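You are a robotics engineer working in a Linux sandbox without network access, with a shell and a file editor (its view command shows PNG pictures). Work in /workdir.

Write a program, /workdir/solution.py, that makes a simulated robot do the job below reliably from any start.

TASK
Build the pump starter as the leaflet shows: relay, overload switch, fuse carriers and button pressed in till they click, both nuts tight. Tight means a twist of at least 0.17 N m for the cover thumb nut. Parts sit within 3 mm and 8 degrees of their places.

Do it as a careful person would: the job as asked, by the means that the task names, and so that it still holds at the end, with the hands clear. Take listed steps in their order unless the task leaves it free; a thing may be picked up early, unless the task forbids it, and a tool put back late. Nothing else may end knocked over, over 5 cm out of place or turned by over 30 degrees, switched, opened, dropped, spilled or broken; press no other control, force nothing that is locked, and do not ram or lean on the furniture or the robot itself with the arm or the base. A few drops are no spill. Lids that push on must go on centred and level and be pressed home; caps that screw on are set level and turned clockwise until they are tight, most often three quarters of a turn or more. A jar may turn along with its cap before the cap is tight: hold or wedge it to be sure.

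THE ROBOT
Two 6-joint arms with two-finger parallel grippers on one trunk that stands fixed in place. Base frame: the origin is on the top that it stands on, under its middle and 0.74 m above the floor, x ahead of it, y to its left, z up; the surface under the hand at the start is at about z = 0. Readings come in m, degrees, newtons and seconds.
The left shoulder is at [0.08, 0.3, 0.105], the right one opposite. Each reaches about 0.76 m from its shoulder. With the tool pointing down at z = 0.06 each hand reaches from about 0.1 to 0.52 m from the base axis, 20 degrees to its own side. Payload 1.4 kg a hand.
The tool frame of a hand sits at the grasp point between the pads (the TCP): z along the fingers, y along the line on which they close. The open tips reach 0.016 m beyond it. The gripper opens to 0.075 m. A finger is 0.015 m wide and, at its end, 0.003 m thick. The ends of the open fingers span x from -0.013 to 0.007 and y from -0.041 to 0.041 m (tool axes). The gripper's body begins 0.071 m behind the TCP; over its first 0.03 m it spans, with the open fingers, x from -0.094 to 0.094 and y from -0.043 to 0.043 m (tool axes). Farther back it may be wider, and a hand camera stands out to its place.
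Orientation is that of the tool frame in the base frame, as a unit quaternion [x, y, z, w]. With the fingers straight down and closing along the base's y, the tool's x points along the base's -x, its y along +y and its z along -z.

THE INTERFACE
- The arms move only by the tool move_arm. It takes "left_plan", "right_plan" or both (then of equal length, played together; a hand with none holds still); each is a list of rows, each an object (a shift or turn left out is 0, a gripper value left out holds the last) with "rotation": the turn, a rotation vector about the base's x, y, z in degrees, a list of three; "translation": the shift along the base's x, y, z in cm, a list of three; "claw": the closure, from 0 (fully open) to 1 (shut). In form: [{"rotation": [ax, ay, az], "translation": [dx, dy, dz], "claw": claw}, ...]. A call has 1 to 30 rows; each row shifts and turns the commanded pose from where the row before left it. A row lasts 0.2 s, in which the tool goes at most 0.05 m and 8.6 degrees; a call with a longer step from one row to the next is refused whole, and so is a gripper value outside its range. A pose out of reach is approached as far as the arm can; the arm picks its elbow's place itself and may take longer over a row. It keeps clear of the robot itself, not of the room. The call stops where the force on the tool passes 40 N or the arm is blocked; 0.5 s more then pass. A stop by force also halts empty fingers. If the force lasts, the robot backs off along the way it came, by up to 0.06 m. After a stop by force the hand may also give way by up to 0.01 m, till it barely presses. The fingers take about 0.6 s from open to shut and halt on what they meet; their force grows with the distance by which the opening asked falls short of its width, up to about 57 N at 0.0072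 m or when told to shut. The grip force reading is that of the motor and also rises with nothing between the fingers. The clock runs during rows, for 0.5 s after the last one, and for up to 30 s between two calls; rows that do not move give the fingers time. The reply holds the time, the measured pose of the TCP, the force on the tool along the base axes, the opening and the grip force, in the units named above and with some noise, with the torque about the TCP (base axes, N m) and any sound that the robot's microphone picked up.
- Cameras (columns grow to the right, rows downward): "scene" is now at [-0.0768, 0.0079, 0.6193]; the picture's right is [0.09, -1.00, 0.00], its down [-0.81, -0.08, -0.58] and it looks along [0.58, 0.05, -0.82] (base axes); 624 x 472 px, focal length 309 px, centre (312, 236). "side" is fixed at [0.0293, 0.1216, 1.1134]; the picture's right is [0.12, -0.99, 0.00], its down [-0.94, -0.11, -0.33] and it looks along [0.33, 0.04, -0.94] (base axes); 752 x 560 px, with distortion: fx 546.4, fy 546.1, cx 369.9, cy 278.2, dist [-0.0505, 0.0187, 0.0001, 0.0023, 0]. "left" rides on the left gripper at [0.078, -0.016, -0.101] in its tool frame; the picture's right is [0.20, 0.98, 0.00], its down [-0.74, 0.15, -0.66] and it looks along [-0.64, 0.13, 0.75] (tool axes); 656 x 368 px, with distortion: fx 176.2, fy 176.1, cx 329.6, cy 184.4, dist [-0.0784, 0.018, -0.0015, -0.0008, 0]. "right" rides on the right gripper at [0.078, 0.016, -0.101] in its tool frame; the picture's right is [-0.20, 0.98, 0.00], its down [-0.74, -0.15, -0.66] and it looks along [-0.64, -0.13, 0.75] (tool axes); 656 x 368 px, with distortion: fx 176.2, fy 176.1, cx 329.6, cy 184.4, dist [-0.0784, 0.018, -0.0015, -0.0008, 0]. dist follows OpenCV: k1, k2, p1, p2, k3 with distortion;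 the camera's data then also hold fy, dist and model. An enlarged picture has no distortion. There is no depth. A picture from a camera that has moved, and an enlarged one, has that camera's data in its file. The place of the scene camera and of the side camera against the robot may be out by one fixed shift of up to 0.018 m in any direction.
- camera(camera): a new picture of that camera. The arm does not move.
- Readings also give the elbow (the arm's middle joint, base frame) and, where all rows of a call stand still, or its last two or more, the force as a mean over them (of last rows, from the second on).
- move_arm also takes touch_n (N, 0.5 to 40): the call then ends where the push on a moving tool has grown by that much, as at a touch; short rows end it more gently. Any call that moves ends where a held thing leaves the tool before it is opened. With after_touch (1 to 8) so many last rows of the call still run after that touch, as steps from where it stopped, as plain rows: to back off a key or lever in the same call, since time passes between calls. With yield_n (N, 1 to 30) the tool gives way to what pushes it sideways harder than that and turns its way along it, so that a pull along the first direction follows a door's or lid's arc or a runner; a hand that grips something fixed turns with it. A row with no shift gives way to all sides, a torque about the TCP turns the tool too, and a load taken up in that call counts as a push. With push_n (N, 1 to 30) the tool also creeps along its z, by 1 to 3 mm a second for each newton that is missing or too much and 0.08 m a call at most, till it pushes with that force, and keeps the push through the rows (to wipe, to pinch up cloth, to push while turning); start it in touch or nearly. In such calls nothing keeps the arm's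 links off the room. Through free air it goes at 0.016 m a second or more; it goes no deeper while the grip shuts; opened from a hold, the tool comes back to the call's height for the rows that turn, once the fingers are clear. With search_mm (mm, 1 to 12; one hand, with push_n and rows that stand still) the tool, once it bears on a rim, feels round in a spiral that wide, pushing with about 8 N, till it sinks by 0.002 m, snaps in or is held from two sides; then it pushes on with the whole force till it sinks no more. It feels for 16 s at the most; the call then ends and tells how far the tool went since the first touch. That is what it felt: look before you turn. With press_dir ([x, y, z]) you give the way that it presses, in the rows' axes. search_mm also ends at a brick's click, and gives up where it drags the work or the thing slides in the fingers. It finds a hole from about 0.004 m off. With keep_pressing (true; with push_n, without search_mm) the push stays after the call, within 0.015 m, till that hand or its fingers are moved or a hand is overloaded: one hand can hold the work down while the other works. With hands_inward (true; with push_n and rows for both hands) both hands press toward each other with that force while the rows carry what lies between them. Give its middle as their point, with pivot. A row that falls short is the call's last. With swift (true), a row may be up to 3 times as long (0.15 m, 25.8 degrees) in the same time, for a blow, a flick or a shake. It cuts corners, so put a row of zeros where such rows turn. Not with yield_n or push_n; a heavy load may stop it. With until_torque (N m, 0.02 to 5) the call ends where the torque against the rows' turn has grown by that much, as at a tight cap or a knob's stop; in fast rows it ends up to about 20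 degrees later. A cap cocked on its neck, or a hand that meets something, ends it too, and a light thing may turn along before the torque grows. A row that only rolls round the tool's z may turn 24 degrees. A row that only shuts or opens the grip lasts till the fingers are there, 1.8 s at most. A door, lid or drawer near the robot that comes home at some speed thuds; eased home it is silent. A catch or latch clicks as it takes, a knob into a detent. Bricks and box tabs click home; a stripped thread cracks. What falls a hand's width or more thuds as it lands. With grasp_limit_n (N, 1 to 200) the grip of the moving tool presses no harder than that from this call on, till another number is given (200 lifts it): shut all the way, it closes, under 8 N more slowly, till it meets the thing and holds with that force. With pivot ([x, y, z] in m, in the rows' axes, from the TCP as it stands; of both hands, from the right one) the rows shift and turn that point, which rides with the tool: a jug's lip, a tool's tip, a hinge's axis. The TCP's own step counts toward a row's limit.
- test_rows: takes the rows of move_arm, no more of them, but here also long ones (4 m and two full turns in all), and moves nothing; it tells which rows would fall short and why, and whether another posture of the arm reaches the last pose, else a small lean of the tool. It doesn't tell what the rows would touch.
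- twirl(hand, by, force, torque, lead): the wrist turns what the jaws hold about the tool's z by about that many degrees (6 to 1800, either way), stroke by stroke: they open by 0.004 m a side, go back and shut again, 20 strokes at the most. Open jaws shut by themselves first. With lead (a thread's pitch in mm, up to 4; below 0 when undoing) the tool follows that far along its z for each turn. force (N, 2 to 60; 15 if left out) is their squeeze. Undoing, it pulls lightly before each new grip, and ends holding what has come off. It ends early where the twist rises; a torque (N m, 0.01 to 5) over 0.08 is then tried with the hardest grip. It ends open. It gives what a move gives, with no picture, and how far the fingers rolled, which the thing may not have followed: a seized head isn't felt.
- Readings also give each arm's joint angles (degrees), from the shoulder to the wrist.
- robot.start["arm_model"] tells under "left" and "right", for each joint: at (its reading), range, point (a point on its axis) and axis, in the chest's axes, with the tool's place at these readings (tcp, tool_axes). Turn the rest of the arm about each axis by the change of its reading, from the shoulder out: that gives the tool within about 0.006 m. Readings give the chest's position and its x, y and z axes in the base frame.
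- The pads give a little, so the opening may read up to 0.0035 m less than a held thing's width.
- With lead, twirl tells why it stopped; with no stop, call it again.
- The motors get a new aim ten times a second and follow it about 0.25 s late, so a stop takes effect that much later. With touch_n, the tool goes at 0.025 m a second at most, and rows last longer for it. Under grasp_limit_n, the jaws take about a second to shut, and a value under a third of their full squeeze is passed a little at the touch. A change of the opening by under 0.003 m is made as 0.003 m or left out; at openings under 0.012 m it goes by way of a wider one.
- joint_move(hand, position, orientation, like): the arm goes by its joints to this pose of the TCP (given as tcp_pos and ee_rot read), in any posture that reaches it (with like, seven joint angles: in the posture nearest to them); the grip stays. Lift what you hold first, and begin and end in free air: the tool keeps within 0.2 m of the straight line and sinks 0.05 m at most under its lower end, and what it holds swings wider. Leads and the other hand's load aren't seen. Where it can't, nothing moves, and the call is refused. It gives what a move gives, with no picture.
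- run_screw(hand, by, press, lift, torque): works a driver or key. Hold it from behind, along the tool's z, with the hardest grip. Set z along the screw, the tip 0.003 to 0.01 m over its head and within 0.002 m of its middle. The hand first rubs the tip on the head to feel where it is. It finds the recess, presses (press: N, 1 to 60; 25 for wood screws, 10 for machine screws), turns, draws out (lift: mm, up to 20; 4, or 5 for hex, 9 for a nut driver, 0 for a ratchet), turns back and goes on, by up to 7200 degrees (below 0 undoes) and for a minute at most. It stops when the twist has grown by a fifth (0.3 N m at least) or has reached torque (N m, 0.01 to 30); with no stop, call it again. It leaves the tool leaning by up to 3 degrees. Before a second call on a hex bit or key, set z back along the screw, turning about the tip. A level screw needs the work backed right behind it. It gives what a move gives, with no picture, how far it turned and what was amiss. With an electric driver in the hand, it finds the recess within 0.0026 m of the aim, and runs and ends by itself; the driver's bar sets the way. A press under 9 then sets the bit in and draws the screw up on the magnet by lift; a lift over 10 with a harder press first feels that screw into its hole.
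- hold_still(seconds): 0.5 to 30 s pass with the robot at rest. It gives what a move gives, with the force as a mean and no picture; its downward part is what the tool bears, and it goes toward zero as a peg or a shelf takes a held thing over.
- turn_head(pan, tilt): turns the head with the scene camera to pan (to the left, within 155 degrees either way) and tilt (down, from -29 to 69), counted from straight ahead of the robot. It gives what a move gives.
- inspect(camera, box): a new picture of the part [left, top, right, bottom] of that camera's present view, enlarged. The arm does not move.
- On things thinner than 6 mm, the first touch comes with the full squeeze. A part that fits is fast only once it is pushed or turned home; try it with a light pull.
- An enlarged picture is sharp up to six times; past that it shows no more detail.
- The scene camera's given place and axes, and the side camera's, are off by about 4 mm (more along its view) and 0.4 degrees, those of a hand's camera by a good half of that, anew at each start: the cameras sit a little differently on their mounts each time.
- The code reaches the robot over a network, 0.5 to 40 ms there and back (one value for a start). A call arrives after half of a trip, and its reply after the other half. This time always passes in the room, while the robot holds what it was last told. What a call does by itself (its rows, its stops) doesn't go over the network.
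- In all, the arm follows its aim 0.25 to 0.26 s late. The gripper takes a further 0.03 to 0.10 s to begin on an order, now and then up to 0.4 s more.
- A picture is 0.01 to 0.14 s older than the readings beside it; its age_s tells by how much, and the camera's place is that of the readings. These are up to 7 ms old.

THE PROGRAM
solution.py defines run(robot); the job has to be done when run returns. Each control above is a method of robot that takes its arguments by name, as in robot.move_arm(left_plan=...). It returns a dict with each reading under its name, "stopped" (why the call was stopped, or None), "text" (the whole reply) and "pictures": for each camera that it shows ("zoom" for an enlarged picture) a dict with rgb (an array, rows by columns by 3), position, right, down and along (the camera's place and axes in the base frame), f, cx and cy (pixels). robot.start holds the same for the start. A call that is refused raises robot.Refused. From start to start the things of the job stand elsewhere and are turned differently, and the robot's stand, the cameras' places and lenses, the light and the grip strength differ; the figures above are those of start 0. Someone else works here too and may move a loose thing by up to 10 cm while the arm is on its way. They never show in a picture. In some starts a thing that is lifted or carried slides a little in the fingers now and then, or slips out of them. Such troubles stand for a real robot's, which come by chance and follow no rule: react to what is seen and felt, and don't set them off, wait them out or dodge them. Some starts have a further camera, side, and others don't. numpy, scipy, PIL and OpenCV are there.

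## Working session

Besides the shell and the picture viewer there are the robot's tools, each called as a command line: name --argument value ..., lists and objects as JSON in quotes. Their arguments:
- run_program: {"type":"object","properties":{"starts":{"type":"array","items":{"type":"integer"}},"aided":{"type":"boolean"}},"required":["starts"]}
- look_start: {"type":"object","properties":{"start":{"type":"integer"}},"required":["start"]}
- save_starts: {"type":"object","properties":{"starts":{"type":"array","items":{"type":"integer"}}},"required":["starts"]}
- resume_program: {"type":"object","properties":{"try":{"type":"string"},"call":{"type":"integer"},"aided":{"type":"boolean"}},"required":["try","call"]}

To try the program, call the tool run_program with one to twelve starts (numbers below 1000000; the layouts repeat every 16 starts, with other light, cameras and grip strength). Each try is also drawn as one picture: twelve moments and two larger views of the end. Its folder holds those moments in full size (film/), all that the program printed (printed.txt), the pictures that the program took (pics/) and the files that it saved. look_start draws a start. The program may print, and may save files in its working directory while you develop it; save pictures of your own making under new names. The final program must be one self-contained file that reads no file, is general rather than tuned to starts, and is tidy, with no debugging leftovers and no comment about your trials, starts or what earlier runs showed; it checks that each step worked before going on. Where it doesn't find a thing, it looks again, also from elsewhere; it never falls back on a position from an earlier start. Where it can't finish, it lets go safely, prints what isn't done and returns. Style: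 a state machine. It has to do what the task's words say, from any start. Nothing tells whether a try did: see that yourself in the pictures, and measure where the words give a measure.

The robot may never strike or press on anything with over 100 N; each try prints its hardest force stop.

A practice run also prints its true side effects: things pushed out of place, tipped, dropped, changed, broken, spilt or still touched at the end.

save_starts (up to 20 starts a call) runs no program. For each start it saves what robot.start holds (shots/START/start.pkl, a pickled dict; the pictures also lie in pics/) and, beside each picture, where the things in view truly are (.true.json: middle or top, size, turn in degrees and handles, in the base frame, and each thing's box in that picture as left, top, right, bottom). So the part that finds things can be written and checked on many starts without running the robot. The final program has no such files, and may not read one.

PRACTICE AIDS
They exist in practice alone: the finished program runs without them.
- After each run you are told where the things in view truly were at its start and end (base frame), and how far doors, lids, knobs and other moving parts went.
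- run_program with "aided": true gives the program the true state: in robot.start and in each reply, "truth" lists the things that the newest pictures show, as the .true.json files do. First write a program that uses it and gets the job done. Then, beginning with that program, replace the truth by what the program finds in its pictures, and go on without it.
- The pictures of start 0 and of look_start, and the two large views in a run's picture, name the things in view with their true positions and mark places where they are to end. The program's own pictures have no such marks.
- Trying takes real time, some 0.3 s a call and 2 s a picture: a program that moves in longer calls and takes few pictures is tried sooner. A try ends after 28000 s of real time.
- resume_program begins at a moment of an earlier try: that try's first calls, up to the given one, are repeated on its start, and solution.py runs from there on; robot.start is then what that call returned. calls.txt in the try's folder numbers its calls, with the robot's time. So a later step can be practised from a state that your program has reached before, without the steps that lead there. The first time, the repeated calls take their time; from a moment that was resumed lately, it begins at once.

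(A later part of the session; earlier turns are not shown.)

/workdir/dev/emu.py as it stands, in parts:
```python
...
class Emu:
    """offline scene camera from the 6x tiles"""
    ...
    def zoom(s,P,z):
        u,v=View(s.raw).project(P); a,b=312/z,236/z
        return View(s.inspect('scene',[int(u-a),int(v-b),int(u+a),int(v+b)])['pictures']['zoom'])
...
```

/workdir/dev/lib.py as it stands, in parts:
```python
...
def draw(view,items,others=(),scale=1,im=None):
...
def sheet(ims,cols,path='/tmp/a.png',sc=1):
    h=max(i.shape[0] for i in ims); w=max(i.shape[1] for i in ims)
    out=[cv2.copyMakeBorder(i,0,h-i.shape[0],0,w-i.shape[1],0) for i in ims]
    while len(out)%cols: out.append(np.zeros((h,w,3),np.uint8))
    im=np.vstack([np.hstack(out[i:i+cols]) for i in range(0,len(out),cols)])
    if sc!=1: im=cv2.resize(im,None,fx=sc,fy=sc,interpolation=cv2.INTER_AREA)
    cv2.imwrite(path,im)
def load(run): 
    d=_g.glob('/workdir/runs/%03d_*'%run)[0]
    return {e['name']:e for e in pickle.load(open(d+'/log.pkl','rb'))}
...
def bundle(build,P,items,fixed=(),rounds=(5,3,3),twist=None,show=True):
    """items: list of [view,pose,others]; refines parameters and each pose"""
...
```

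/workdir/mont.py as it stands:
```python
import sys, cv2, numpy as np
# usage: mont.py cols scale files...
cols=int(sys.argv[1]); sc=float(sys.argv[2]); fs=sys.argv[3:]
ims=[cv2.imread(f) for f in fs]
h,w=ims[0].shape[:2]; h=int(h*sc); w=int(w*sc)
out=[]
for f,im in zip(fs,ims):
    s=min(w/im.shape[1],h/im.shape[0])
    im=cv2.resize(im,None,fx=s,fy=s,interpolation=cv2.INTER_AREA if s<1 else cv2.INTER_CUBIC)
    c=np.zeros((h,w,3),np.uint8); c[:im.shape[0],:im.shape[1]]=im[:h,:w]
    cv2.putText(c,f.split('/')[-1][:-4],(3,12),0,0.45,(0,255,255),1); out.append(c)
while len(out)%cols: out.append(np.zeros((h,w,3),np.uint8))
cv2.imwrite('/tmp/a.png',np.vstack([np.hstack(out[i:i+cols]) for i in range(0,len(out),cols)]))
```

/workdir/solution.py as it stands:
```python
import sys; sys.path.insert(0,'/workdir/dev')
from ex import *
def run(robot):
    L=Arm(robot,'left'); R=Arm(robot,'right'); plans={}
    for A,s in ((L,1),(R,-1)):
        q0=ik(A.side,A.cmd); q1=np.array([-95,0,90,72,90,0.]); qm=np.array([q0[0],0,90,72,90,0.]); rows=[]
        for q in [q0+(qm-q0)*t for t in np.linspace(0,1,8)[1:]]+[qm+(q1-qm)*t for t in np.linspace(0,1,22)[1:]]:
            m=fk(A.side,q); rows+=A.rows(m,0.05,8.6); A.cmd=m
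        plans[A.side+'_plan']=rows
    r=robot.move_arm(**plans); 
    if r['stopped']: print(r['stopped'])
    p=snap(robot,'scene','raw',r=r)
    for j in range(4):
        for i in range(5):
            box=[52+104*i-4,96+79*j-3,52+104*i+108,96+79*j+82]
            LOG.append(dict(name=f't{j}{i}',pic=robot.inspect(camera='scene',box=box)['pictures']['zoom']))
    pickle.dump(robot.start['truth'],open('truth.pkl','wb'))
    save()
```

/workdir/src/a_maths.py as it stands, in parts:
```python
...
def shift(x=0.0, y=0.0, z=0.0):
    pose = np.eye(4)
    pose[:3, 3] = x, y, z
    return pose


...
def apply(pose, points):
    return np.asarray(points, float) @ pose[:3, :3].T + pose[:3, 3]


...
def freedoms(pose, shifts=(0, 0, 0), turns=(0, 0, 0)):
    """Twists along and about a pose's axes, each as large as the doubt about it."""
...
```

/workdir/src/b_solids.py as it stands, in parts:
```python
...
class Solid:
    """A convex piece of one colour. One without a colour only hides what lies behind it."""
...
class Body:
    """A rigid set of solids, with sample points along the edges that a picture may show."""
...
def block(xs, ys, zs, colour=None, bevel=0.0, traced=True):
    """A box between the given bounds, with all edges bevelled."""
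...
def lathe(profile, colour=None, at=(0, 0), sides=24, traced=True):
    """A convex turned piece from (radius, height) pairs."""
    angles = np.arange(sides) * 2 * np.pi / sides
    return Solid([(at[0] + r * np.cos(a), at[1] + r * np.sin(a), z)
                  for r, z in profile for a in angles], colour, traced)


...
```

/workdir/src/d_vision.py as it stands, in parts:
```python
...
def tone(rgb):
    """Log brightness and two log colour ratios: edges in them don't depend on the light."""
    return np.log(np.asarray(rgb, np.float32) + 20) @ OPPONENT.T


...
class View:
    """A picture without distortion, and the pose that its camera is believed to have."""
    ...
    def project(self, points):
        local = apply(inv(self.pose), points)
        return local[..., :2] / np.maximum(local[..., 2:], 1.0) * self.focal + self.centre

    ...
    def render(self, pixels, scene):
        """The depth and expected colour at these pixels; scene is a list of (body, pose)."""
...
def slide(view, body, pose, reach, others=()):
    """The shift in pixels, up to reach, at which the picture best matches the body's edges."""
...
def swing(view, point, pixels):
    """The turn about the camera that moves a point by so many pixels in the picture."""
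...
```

View /tmp/a.png

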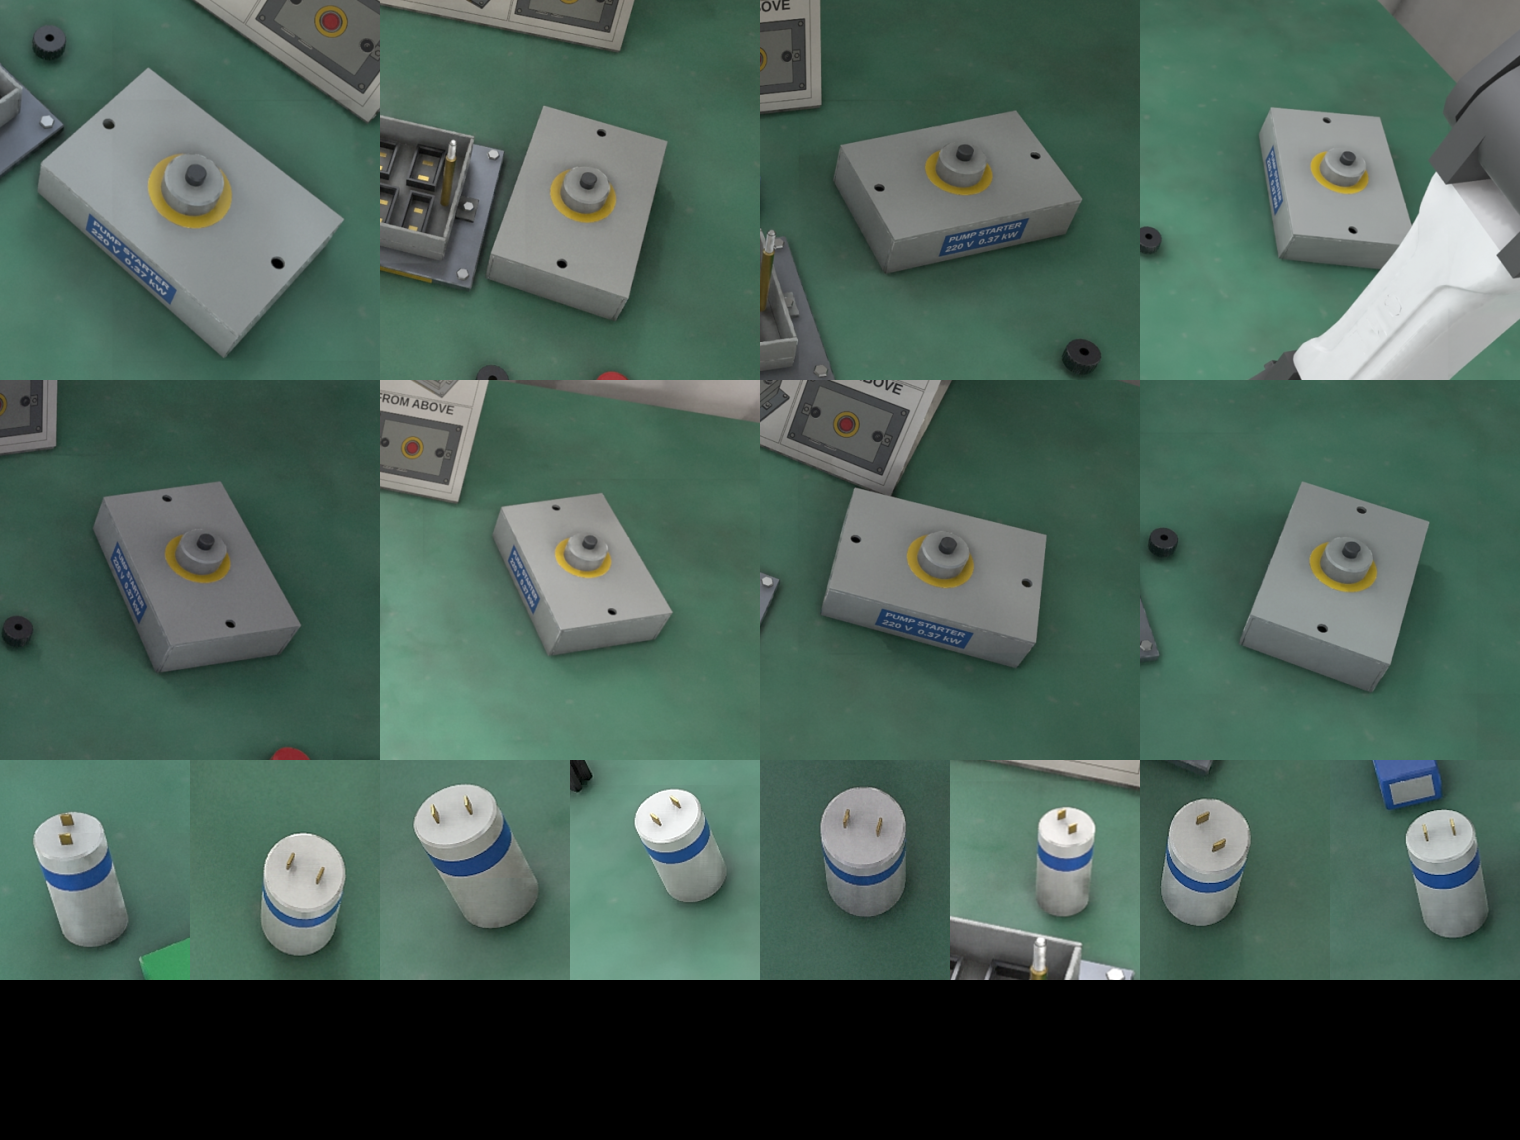

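```bash
cd /workdir; cat > dev/pm0.py <<'E'
from emu import *
def mk(name,P):
    g=type('P',(),P)
    def box(c): return block((-g.x,g.x),(-g.y,g.y),(-g.z,g.z),c,g.b)
    if name=='relay': return Body([box(BLUE),block((-g.lx,g.lx),(-g.ly,g.ly),(g.z-1,g.z+0.15),WHITE)])
    if name=='fuse': return Body([box(GREEN),block((-g.lx,g.lx),(-g.ly,g.ly),(g.z-1,g.z+0.15),WHITE)])
    if name=='overload': return Body([box(YELLOW),lathe([(g.r,g.z-1),(g.r,g.k)],BLACK,sides=12)])
    if name=='terminal': return Body([box(ORANGE)]+[lathe([(g.r,g.z-1),(g.r,g.z+.3)],WHITE,(i*g.p,0),12) for i in range(-2,3)]+[block((i*g.p-g.w,i*g.p+g.w),(-g.y-.15,g.y+.15),(g.w0,g.w1),BLACK) for i in range(-2,3)])
    if name=='grommet': return Body([block((-g.x,g.x),(s*g.i,s*g.y),(-g.z,g.z),BLACK,g.b) for s in (-1,1)]+[block((-g.cx,g.cx),(-g.i-1,g.i+1),(-g.z+3,g.ct),(20,20,22))])
    if name=='nut': return Body([lathe([(g.r,-g.z),(g.r,g.z)],BLACK,sides=24),lathe([(g.h,0),(g.h,g.z+.1)],(5,5,5),sides=12)])
    if name=='button': return Body([lathe([(g.r,-g.z),(g.r,g.z-g.b),(g.r-g.c,g.z)],RED,sides=24)])
    if name=='capacitor': return Body([lathe([(g.r-g.b,-g.z),(g.r,-g.z+g.b),(g.r,g.z-g.b),(g.r-g.b,g.z)],WHITE),lathe([(g.r+.15,g.b0),(g.r+.15,g.b1)],BLUE)])
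    if name=='cover': return Body([block((-g.x,g.x),(-g.y,g.y),(-g.z,g.z),GREY,.4),lathe([(g.ry,0),(g.ry,g.z+.2)],YELLOW),lathe([(g.rb,0),(g.rb,g.zb)],GREY),lathe([(g.rs,0),(g.rs,g.zs)],DARK,sides=12),block((-g.lx,g.lx),(-g.y-.15,g.y+.15),(g.l0,g.l1),BLUE)]+[lathe([(g.rh,0),(g.rh,g.z+.1)],(10,10,10),(s*g.hx,0),12) for s in (-1,1)],2.)
P0=dict(relay=dict(x=11,y=14,z=19,b=1,lx=7,ly=10),fuse=dict(x=7,y=18,z=15,b=1,lx=3,ly=13),overload=dict(x=9,y=16,z=17,b=1,r=4,k=22),
 terminal=dict(x=27,y=8,z=11,b=1,r=2.8,p=10,w=2.5,w0=-3,w1=3),grommet=dict(x=13,y=6,z=11.5,i=2.2,b=1,cx=10,ct=11.4),nut=dict(r=12,z=8.5,h=3),button=dict(r=14,z=8,b=2,c=2),
 capacitor=dict(r=15,z=27.5,b=1,b0=9,b1=19),cover=dict(x=78,y=53,z=20,ry=24,rb=16,zb=36,rs=5,zs=44,lx=35,l0=-10,l1=10,rh=3.5,hx=67))
KEY=dict(relay='relay',fuse='fuse',overload='overload',terminal='terminal',grommet='grommet',nut='nut',button='button',capacitor='capacitor',cover='starter cover')
if __name__=='__main__':
  E=[Emu(i) for i in range(8)]; ims=[]; OUT={}
  for name in sys.argv[1].split(','):
    P=P0[name]; b=mk(name,P); items=[]
    for e in E:
      for t in e.truth:
        if KEY[name] not in t['name']: continue
        C=np.array(t['centre'])*1000; v=e.zoom(C,4 if name=='cover' else 6); best=None
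        h=P['x'] if t['tilt'] else P['z']
        for dy in ((0,90,180,270) if t['tilt'] else (0,)):
            p=shift(C[0],C[1],h)@rz(t['yaw']+dy)@ry(t['tilt'])
            s,sc=slide(v,b,p,56); p=swing(v,p[:3,3],s)@p
            f=fit([v],b,p,freedoms(shift(*p[:3,3]),(8,8,8),(.5,.5,3)),reaches=(8,4,3)); q=f.score*f.count
            if best is None or q>best[0]: best=q,f,dy
        print(name,'%.2f'%best[1].score,best[1].count,best[2],end=' | ')
        if best[1].score>.4: items.append([v,best[1].pose,[]])
    print()
    # depth is tied to the true size: keep the main sizes fixed
    P=bundle(lambda P:mk(name,P),P,items,fixed=('x','y') if 'x' in P else ('r',),rounds=(8,5,3,3),twist=lambda p:freedoms(shift(*p[:3,3]),(3,3,3),(.15,.15,2)))
    OUT[name]=P,items
    for v,p,_ in items[:6]:
        u,w=v.project(p[:3,3]).astype(int); k=230 if name=='cover' else 110; im=cv2.copyMakeBorder(draw(v,[(mk(name,P),p)]),200,200,200,200,0); ims.append(cv2.resize(im[w+200-k:w+200+k,u+200-k:u+200+k],(220,220)))
  sheet(ims,6); pickle.dump({k:(P,[(v.rgb,v.pose,v.focal,v.centre,p) for v,p,_ in it]) for k,(P,it) in OUT.items()},open('/tmp/pm0.pkl','wb'))
E
cd dev; time python3 pm0.py relay,fuse,overload,terminal,grommet,nut,button,capacitor,cover
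```

```text
relay 0.86 241 180 | relay 0.67 273 0 | relay 0.81 213 0 | relay 0.66 284 0 | relay 0.83 273 180 | relay 0.87 271 180 | relay 0.66 286 0 | relay 0.85 202 180 | 
score 0.79 z=19.07 b=0.51 lx=7.21 ly=10.11
fuse 0.60 262 0 | fuse 0.86 175 0 | fuse 0.73 255 0 | fuse 0.76 261 0 | fuse 0.59 255 180 | fuse 0.71 226 180 | fuse 0.73 255 0 | fuse 0.70 257 180 | fuse 0.65 257 0 | fuse 0.67 260 0 | fuse 0.54 259 0 | fuse 0.63 264 0 | fuse 0.62 257 0 | fuse 0.87 190 180 | fuse 0.74 257 180 | fuse 0.80 256 180 | 
score 0.77 z=14.82 b=0.14 lx=4.13 ly=11.56
overload 0.83 329 180 | overload 0.81 324 180 | overload 0.85 323 180 | overload 0.88 323 180 | overload 0.86 328 180 | overload 0.76 316 180 | overload 0.82 323 180 | overload 0.85 195 180 | 
score 0.86 z=16.88 b=0.35 r=4.14 k=21.91
terminal 0.80 526 0 | terminal 0.78 502 0 | terminal 0.85 352 0 | terminal 0.81 520 0 | terminal 0.81 514 0 | terminal 0.72 504 0 | terminal 0.76 479 0 | terminal 0.78 521 0 | 
score 0.89 z=10.57 b=-0.04 r=2.57 p=10.09 w=2.26 w0=-0.73 w1=4.71
grommet 0.63 285 0 | grommet 0.76 208 0 | grommet 0.86 288 0 | grommet 0.73 238 0 | grommet 0.79 284 0 | grommet 0.80 274 0 | grommet 0.86 229 0 | grommet 0.81 291 0 | grommet 0.69 220 0 | grommet 0.66 275 0 | grommet 0.81 276 0 | grommet 0.76 281 0 | grommet 0.78 271 0 | grommet 0.78 288 0 | grommet 0.83 232 0 | grommet 0.77 230 0 | 
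score 0.74 z=11.67 i=2.61 b=0.80 cx=11.55 ct=15.87
nut 0.57 135 0 | nut 0.56 136 0 | nut 0.65 154 0 | nut 0.69 159 0 | nut 0.73 135 0 | nut 0.71 152 0 | nut 0.76 134 0 | nut 0.75 136 0 | nut 0.70 136 0 | nut 0.36 152 0 | nut 0.69 139 0 | nut 0.65 135 0 | nut 0.58 152 0 | nut 0.57 121 0 | nut 0.67 137 0 | nut 0.73 150 0 | 
score 0.77 z=5.67 h=3.25
button 0.85 138 0 | button 0.90 138 0 | button 0.91 155 0 | button 0.91 148 0 | button 0.85 155 0 | button 0.88 155 0 | button 0.83 168 0 | button 0.90 155 0 | 
score 0.88 z=7.17? b=1.09? c=2.00?
capacitor 0.92 349 0 | capacitor 0.92 224 0 | capacitor 0.94 353 0 | capacitor 0.94 358 0 | capacitor 0.93 264 0 | capacitor 0.85 348 0 | capacitor 0.88 240 0 | capacitor 0.95 317 0 | 
score 0.91 z=26.60 b=-0.04 b0=9.05 b1=18.64
cover 0.77 831 0 | cover 0.86 728 0 | cover 0.82 877 0 | cover 0.70 846 0 | cover 0.80 868 0 | cover 0.84 872 0 | cover 0.84 815 0 | cover 0.86 675 0 | 
score 0.90 z=19.67 ry=25.79 rb=18.19 zb=34.22? rs=5.92 zs=42.51 lx=34.69 l0=-12.16 l1=11.83 rh=3.33 hx=66.83
real	0m32.689s
user	0m41.823s
sys	0m1.536s
```

View /tmp/a.png

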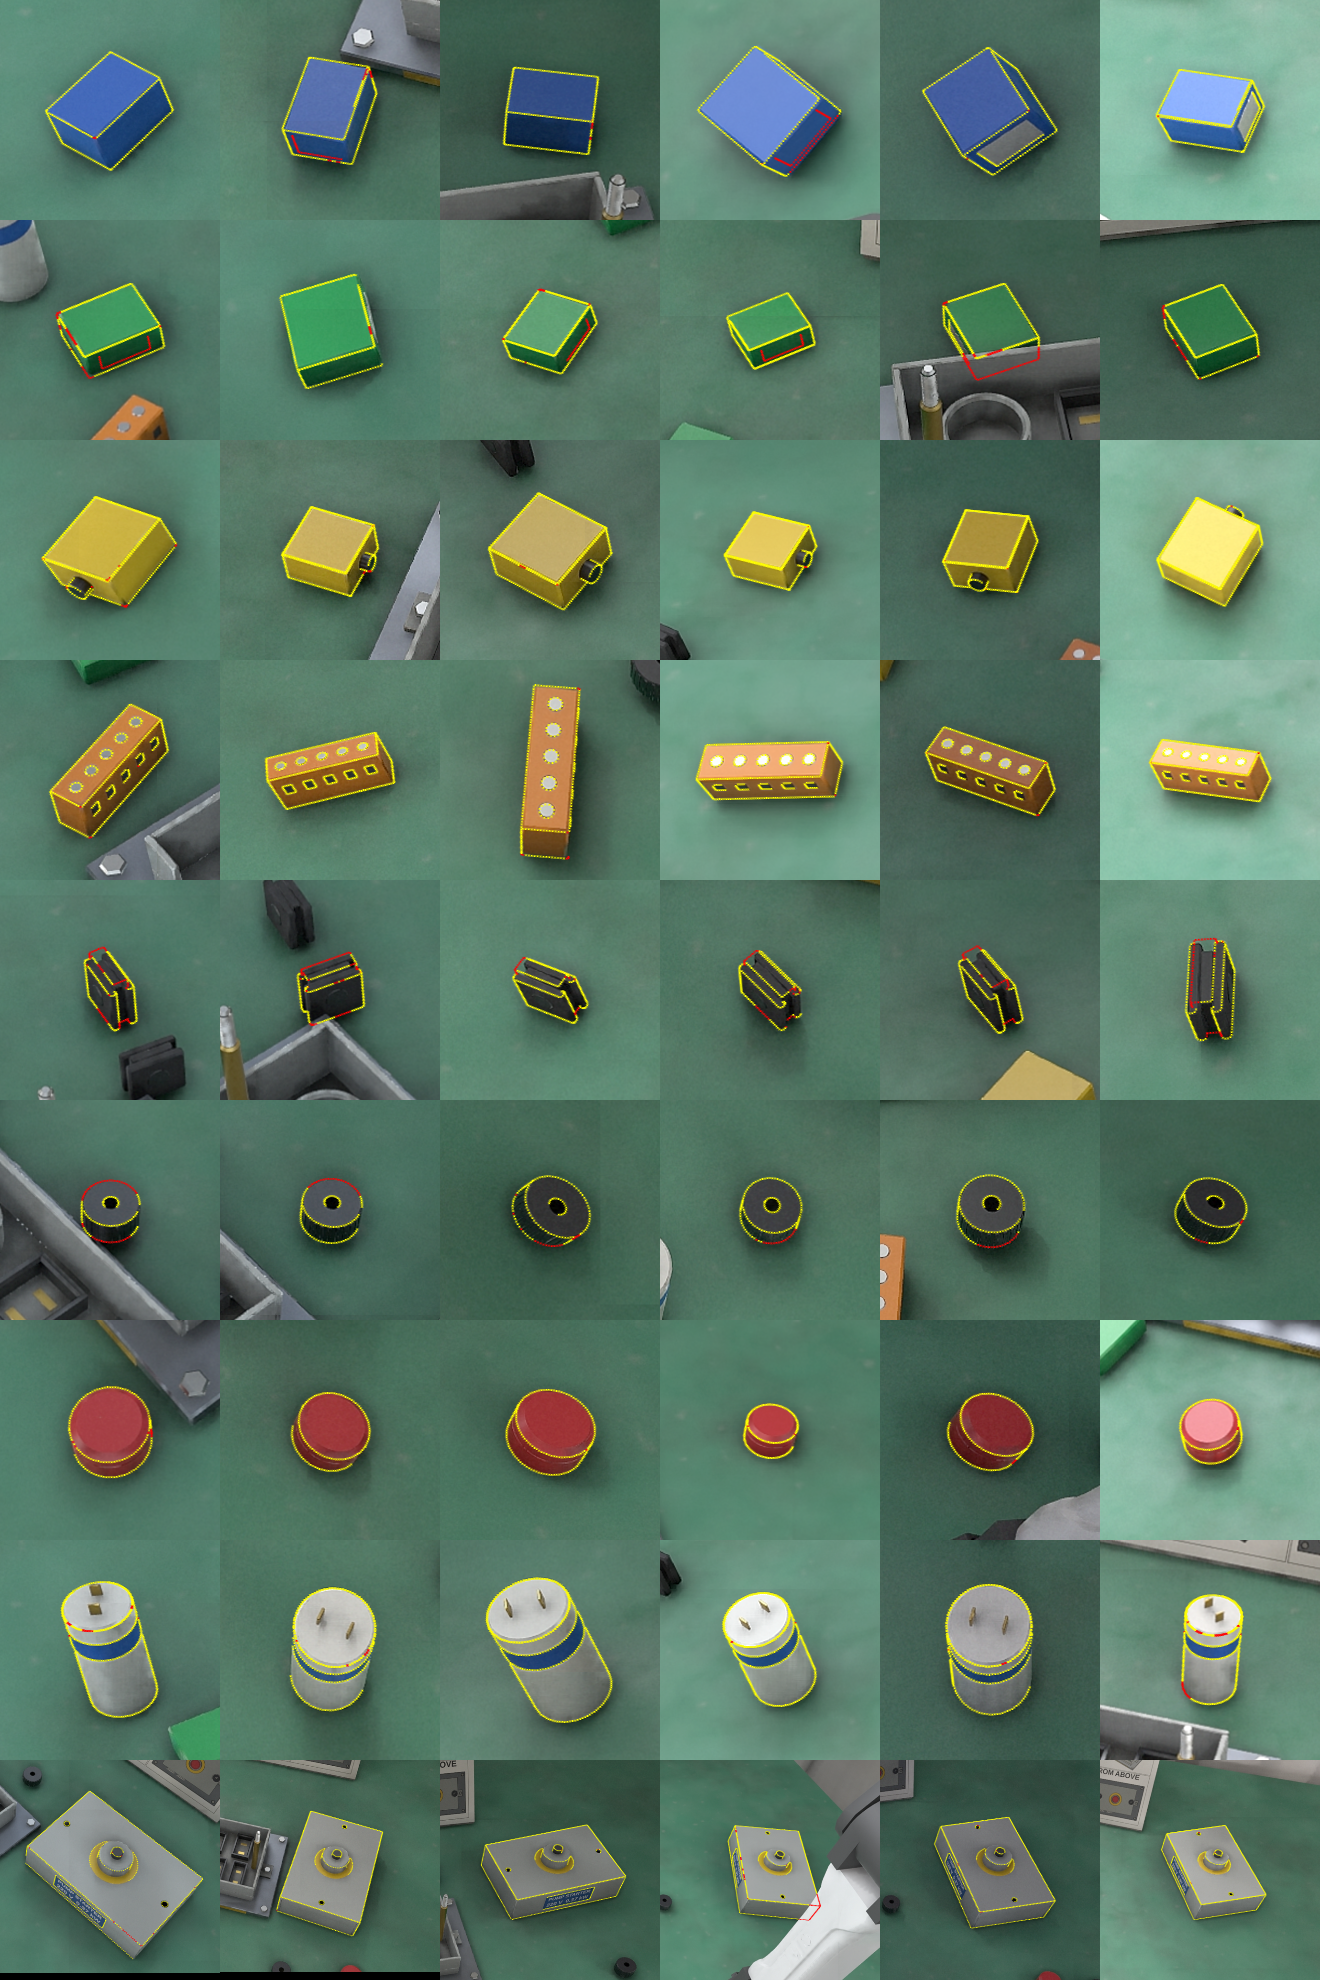

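```bash
cd /workdir/dev; cat > col0.py <<'E'
from pm0 import *
D=pickle.load(open('/tmp/pm0.pkl','rb'))
for name,(P,items) in D.items():
    b=mk(name,P); T=[];S=[];M=[]
    for rgb,pose,f,c,p in items:
        v=View(dict(rgb=rgb,right=pose[:3,0],down=pose[:3,1],along=pose[:3,2],position=pose[:3,3]/1000,f=f[0],cx=c[0]+.5,cy=c[1]+.5))
        uu,vv=np.meshgrid(np.arange(0,rgb.shape[1],3),np.arange(0,rgb.shape[0],3)); px=np.c_[uu.ravel(),vv.ravel()]
        d,col=v.render(px.astype(float),[(b,p)]); o=rgb[px[:,1],px[:,0]].astype(float); mat=np.median(o[~np.isfinite(d)],0); base=b.solids[0].colour
        top=np.abs(col-base).max(1)<1; side=np.abs(col-base*.64).max(1)<2
        T.append(np.median(o[top],0)*MAT/mat); S.append(np.median(o[side],0)*MAT/mat); M.append(mat)
    T,S=np.array(T),np.array(S)
    print(name,'top',T.mean(0).round(),'tone',tone(T).mean(0),tone(T).std(0),'side',S.mean(0).round(),tone(S).mean(0),tone(S).std(0))
print(tone(MAT)); print(np.array(M))
E
python3 col0.py
```

```text
relay top [ 69. 117. 202.] tone [ 4.93 -0.31 -0.56] [0.06 0.04 0.08] side [nan nan nan] [nan nan nan] [nan nan nan]
fuse top [ 74. 184. 113.] tone [ 4.91 -0.56  0.03] [0.12 0.12 0.01] side [21. 83. 44.] [ 4.14 -0.69  0.  ] [0.22 0.16 0.03]
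overload top [210. 210.  83.] tone [5.17 0.   0.65] [0.07 0.04 0.14] side [124. 125.  30.] [ 4.61 -0.01  0.86] [0.06 0.05 0.23]
terminal top [206. 150.  86.] tone [5.07 0.2  0.49] [0.03 0.08 0.12] side [101.  70.  22.] [4.34 0.21 0.72] [0.07 0.04 0.09]
grommet top [50. 59. 59.] tone [ 4.33 -0.09 -0.05] [0.03 0.02 0.01] side [28. 35. 34.] [ 3.95 -0.1  -0.04] [0.11 0.02 0.02]
nut top [63. 75. 76.] tone [ 4.49 -0.09 -0.06] [0.22 0.04 0.01] side [18. 33. 28.] [ 3.82 -0.23 -0.05] [0.13 0.04 0.02]
button top [191.  67.  71.] tone [4.76 0.64 0.33] [0.13 0.18 0.09] side [114.  38.  35.] [4.31 0.58 0.38] [0.08 0.09 0.03]
capacitor top [213. 248. 236.] tone [ 5.53 -0.1  -0.02] [0.04 0.04 0.01] side [125. 153. 143.] [ 5.07 -0.13 -0.02] [0.11 0.03 0.02]
cover top [183. 207. 200.] tone [ 5.38 -0.08 -0.02] [0.05 0.03 0.01] side [119. 139. 133.] [ 5.01 -0.1  -0.03] [0.09 0.03 0.01]
[ 4.82 -0.34 -0.04]
[[ 51.  83.  70.]
 [ 50.  81.  64.]
 [ 38.  64.  51.]
 [ 66. 102.  85.]
 [ 37.  62.  51.]
 [ 64.  96.  79.]
 [ 42.  69.  56.]
 [ 46.  81.  65.]]
numpy/_core/fromnumeric.py:3860: RuntimeWarning: Mean of empty slice.
  return _methods._mean(a, axis=axis, dtype=dtype,
numpy/_core/_methods.py:136: RuntimeWarning: invalid value encountered in divide
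  ret = um.true_divide(
```

```bash
cd /workdir; python3 mont.py 3 0.7 runs/008_start0/film/11_7s.png runs/008_start3/film/11_7s.png shots/0/pics/000_side.png shots/3/pics/000_side.png runs/008_start3/raw.png runs/008_start6/raw.png
```

```text
(no output)
```

View /tmp/a.png

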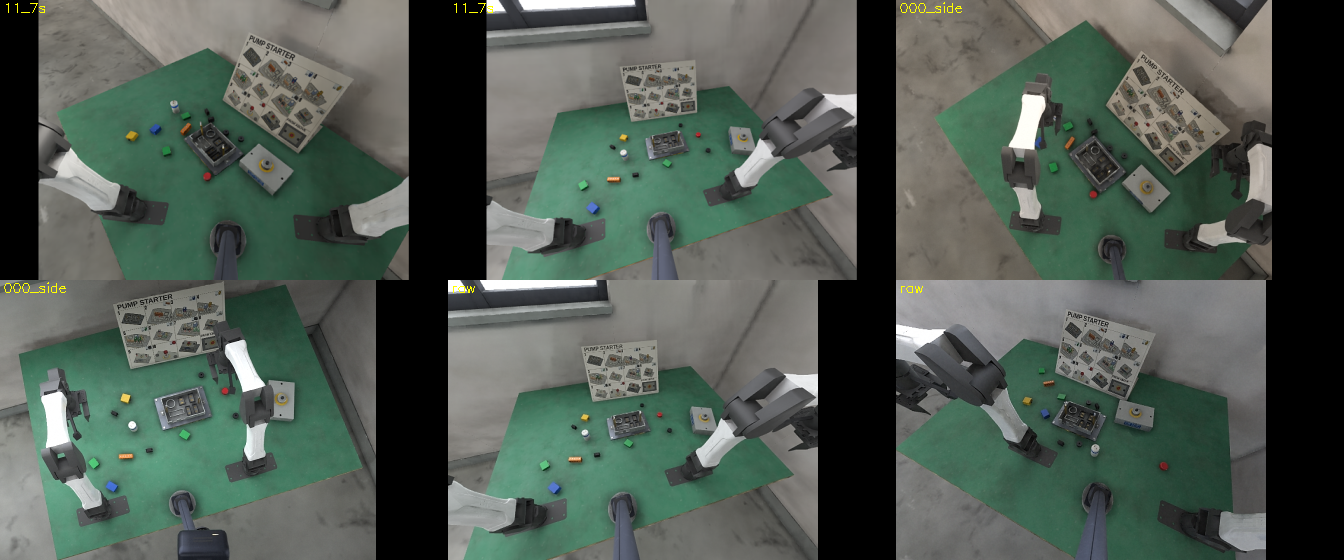

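```bash
cd /workdir/dev; cat > leaf0.py <<'E'
from emu import *
def mk(P):
    t=6; c=np.array(list(itertools.product((-210,210),(0,t),(0,P['L']))),float)
    return Body([Solid(apply(shift(0,0,t*np.sin(np.radians(P['a'])))@rx(-P['a']),c),(225,220,205))],6)
ims=[]
for i in range(8):
    e=Emu(i); t=[t for t in e.truth if t['name']=='leaflet'][0]; v=View(e.raw)
    p=shift(*(np.array(t['centre'][:2])*1000))@rz(t['yaw'])@shift(0,-96.5,0)
    im=draw(v,[],scale=2)
    for a,L,col in ((30,302,(0,0,255)),(35,318,(255,0,0))):
        b=mk(dict(a=a,L=L)); px=(v.project(apply(p,b.points))+.5)*2
        cv2.polylines(im,[cv2.convexHull(px.astype(np.int32))],True,col,1)
    for top,col in (((-110,0,560),(0,255,255)),):
        px=(v.project(np.array([(0,0,0),top]))+.5)*2; cv2.line(im,tuple(px[0].astype(int)),tuple(np.clip(px[1],-5000,5000).astype(int)),col,1)
    u,w=(v.project(np.array(t['centre'])*1000)*2).astype(int); im=cv2.copyMakeBorder(im,300,300,300,300,0); ims.append(im[w+300-240:w+300+240,u+300-260:u+300+260])
    print(v.pose[:3,3],e.r.get('head pan, tilt'))
sheet(ims,4,sc=.7)
E
python3 leaf0.py
```

```text
[-76.8   7.9 619.3] [5.4, 54.7]
[-83.1  21.6 615.3] [15.7, 57.5]
[-74.5 -14.3 623.1] [-9.5, 52.2]
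[-75.  -23.2 624.8] [-15.3, 51.0]
[-79.5  -9.9 616.8] [-7.1, 56.5]
[-81.7  22.  616.9] [15.7, 56.4]
[-86.8  33.2 615.9] [24.4, 57.1]
[-78.7 -13.3 618.1] [-9.3, 55.6]
```

View /tmp/a.png

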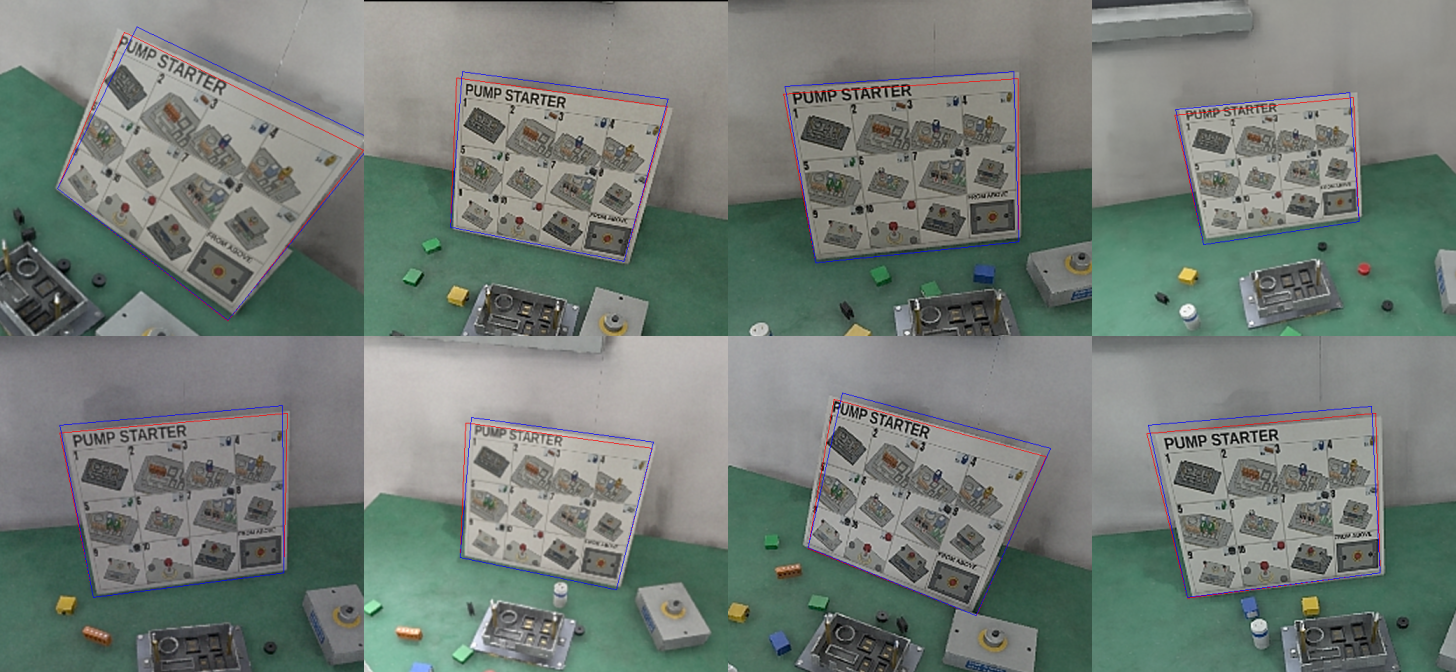

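```bash
cd /workdir/dev; python3 - <<'E'
from lib import *
L=load(6)
import re
calls=open('/workdir/runs/006_start14/calls.txt').read().splitlines()
print([c[:150] for c in calls if 'inspect' in c and 'left' in c][:6])
k=0
for n,e in L.items():
    if e['cam']=='left' and k<12:
        p=e['pic']; k+=1; print(n,p['rgb'].shape,round(p['f'],1),round(p['cx'],1),round(p['cy'],1),np.array(p['along']),list(p.keys()) if k==1 else '')
E
```

```text
[]
left0 (368, 656, 3) 176.2 329.6 184.4 [ 0.63 -0.65 -0.42] ['position', 'right', 'down', 'along', 'f', 'cx', 'cy', 'fy', 'dist', 'model', 'age_s', 'rgb']
left1 (368, 656, 3) 176.2 329.6 184.4 [ 0.79 -0.47 -0.39] 
left2 (368, 656, 3) 176.2 329.6 184.4 [ 0.47 -0.85 -0.23] 
left3 (368, 656, 3) 176.2 329.6 184.4 [ 0.52 -0.77 -0.37] 
left4 (368, 656, 3) 176.2 329.6 184.4 [ 0.49 -0.26 -0.83] 
left5 (368, 656, 3) 176.2 329.6 184.4 [ 0.5  -0.28 -0.82] 
left6 (368, 656, 3) 176.2 329.6 184.4 [ 0.41 -0.69 -0.59] 
left7 (368, 656, 3) 176.2 329.6 184.4 [ 0.33 -0.59 -0.73] 
left8 (368, 656, 3) 176.2 329.6 184.4 [ 0.65 -0.5  -0.57] 
left9 (368, 656, 3) 176.2 329.6 184.4 [ 0.9  -0.22 -0.36] 
left10 (368, 656, 3) 176.2 329.6 184.4 [ 0.48 -0.6  -0.64] 
left11 (368, 656, 3) 176.2 329.6 184.4 [ 0.53 -0.45 -0.72] 
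```

```bash
cd /workdir/dev; sed -n 1,12p /workdir/runs/006_start14/calls.txt | cut -c1-200; python3 - <<'E'
from lib import *
L=load(6)
for n,e in L.items():
    p=e['pic']
    if e['cam']!='scene' and 'dist' not in p: print(n,p['rgb'].shape,round(p['f'],1),round(p['cx'],1),round(p['cy'],1),np.array(p['along']))
print(L['left_f0']['pic']['along'])
E
grep -n "fz\|_f" /workdir/runs/006_start14/solution.py | cut -c1-220
```

```text
1 2.0 s move_arm
2 3.9 s move_arm
3 3.9 s inspect
4 4.2 s inspect
5 4.4 s inspect
6 4.7 s inspect
7 5.0 s inspect
8 5.2 s inspect
9 5.5 s inspect
10 5.8 s inspect
11 6.0 s inspect
12 6.3 s inspect
left_fz0 (373, 656, 3) 417.8 326.1 185.4 [ 0.44 -0.49 -0.75]
left_fz1 (373, 656, 3) 417.6 326.1 182.8 [ 0.44 -0.49 -0.76]
left_fz2 (373, 656, 3) 417.6 326.1 184.0 [ 0.44 -0.49 -0.76]
left_fz3 (373, 656, 3) 417.6 326.1 184.0 [ 0.44 -0.49 -0.75]
right_fz0 (373, 656, 3) 417.8 328.7 185.4 [ 0.43  0.48 -0.76]
right_fz1 (373, 656, 3) 416.1 330.1 185.4 [ 0.44  0.48 -0.76]
right_fz2 (373, 656, 3) 417.8 328.7 185.4 [ 0.44  0.49 -0.76]
right_fz3 (373, 656, 3) 416.1 330.1 185.4 [ 0.44  0.49 -0.76]
[ 0.44 -0.49 -0.75]
37:            A.go(M,claw=c,still=4); p=snap(robot,A.side,f'{A.side}_f{j}',r=A.r)
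38:            snap(robot,A.side,f'{A.side}_fz{j}',A.now()[:3,3]+[0,0,0.01],zoom=2.5,ref=p,r=A.r)
39:            if j in(0,3): snap(robot,'scene',f'{A.side}_fs{j}',M[:3,3]+[0,0,0.04],zoom=3.5,ref=sc,r=A.r)
```

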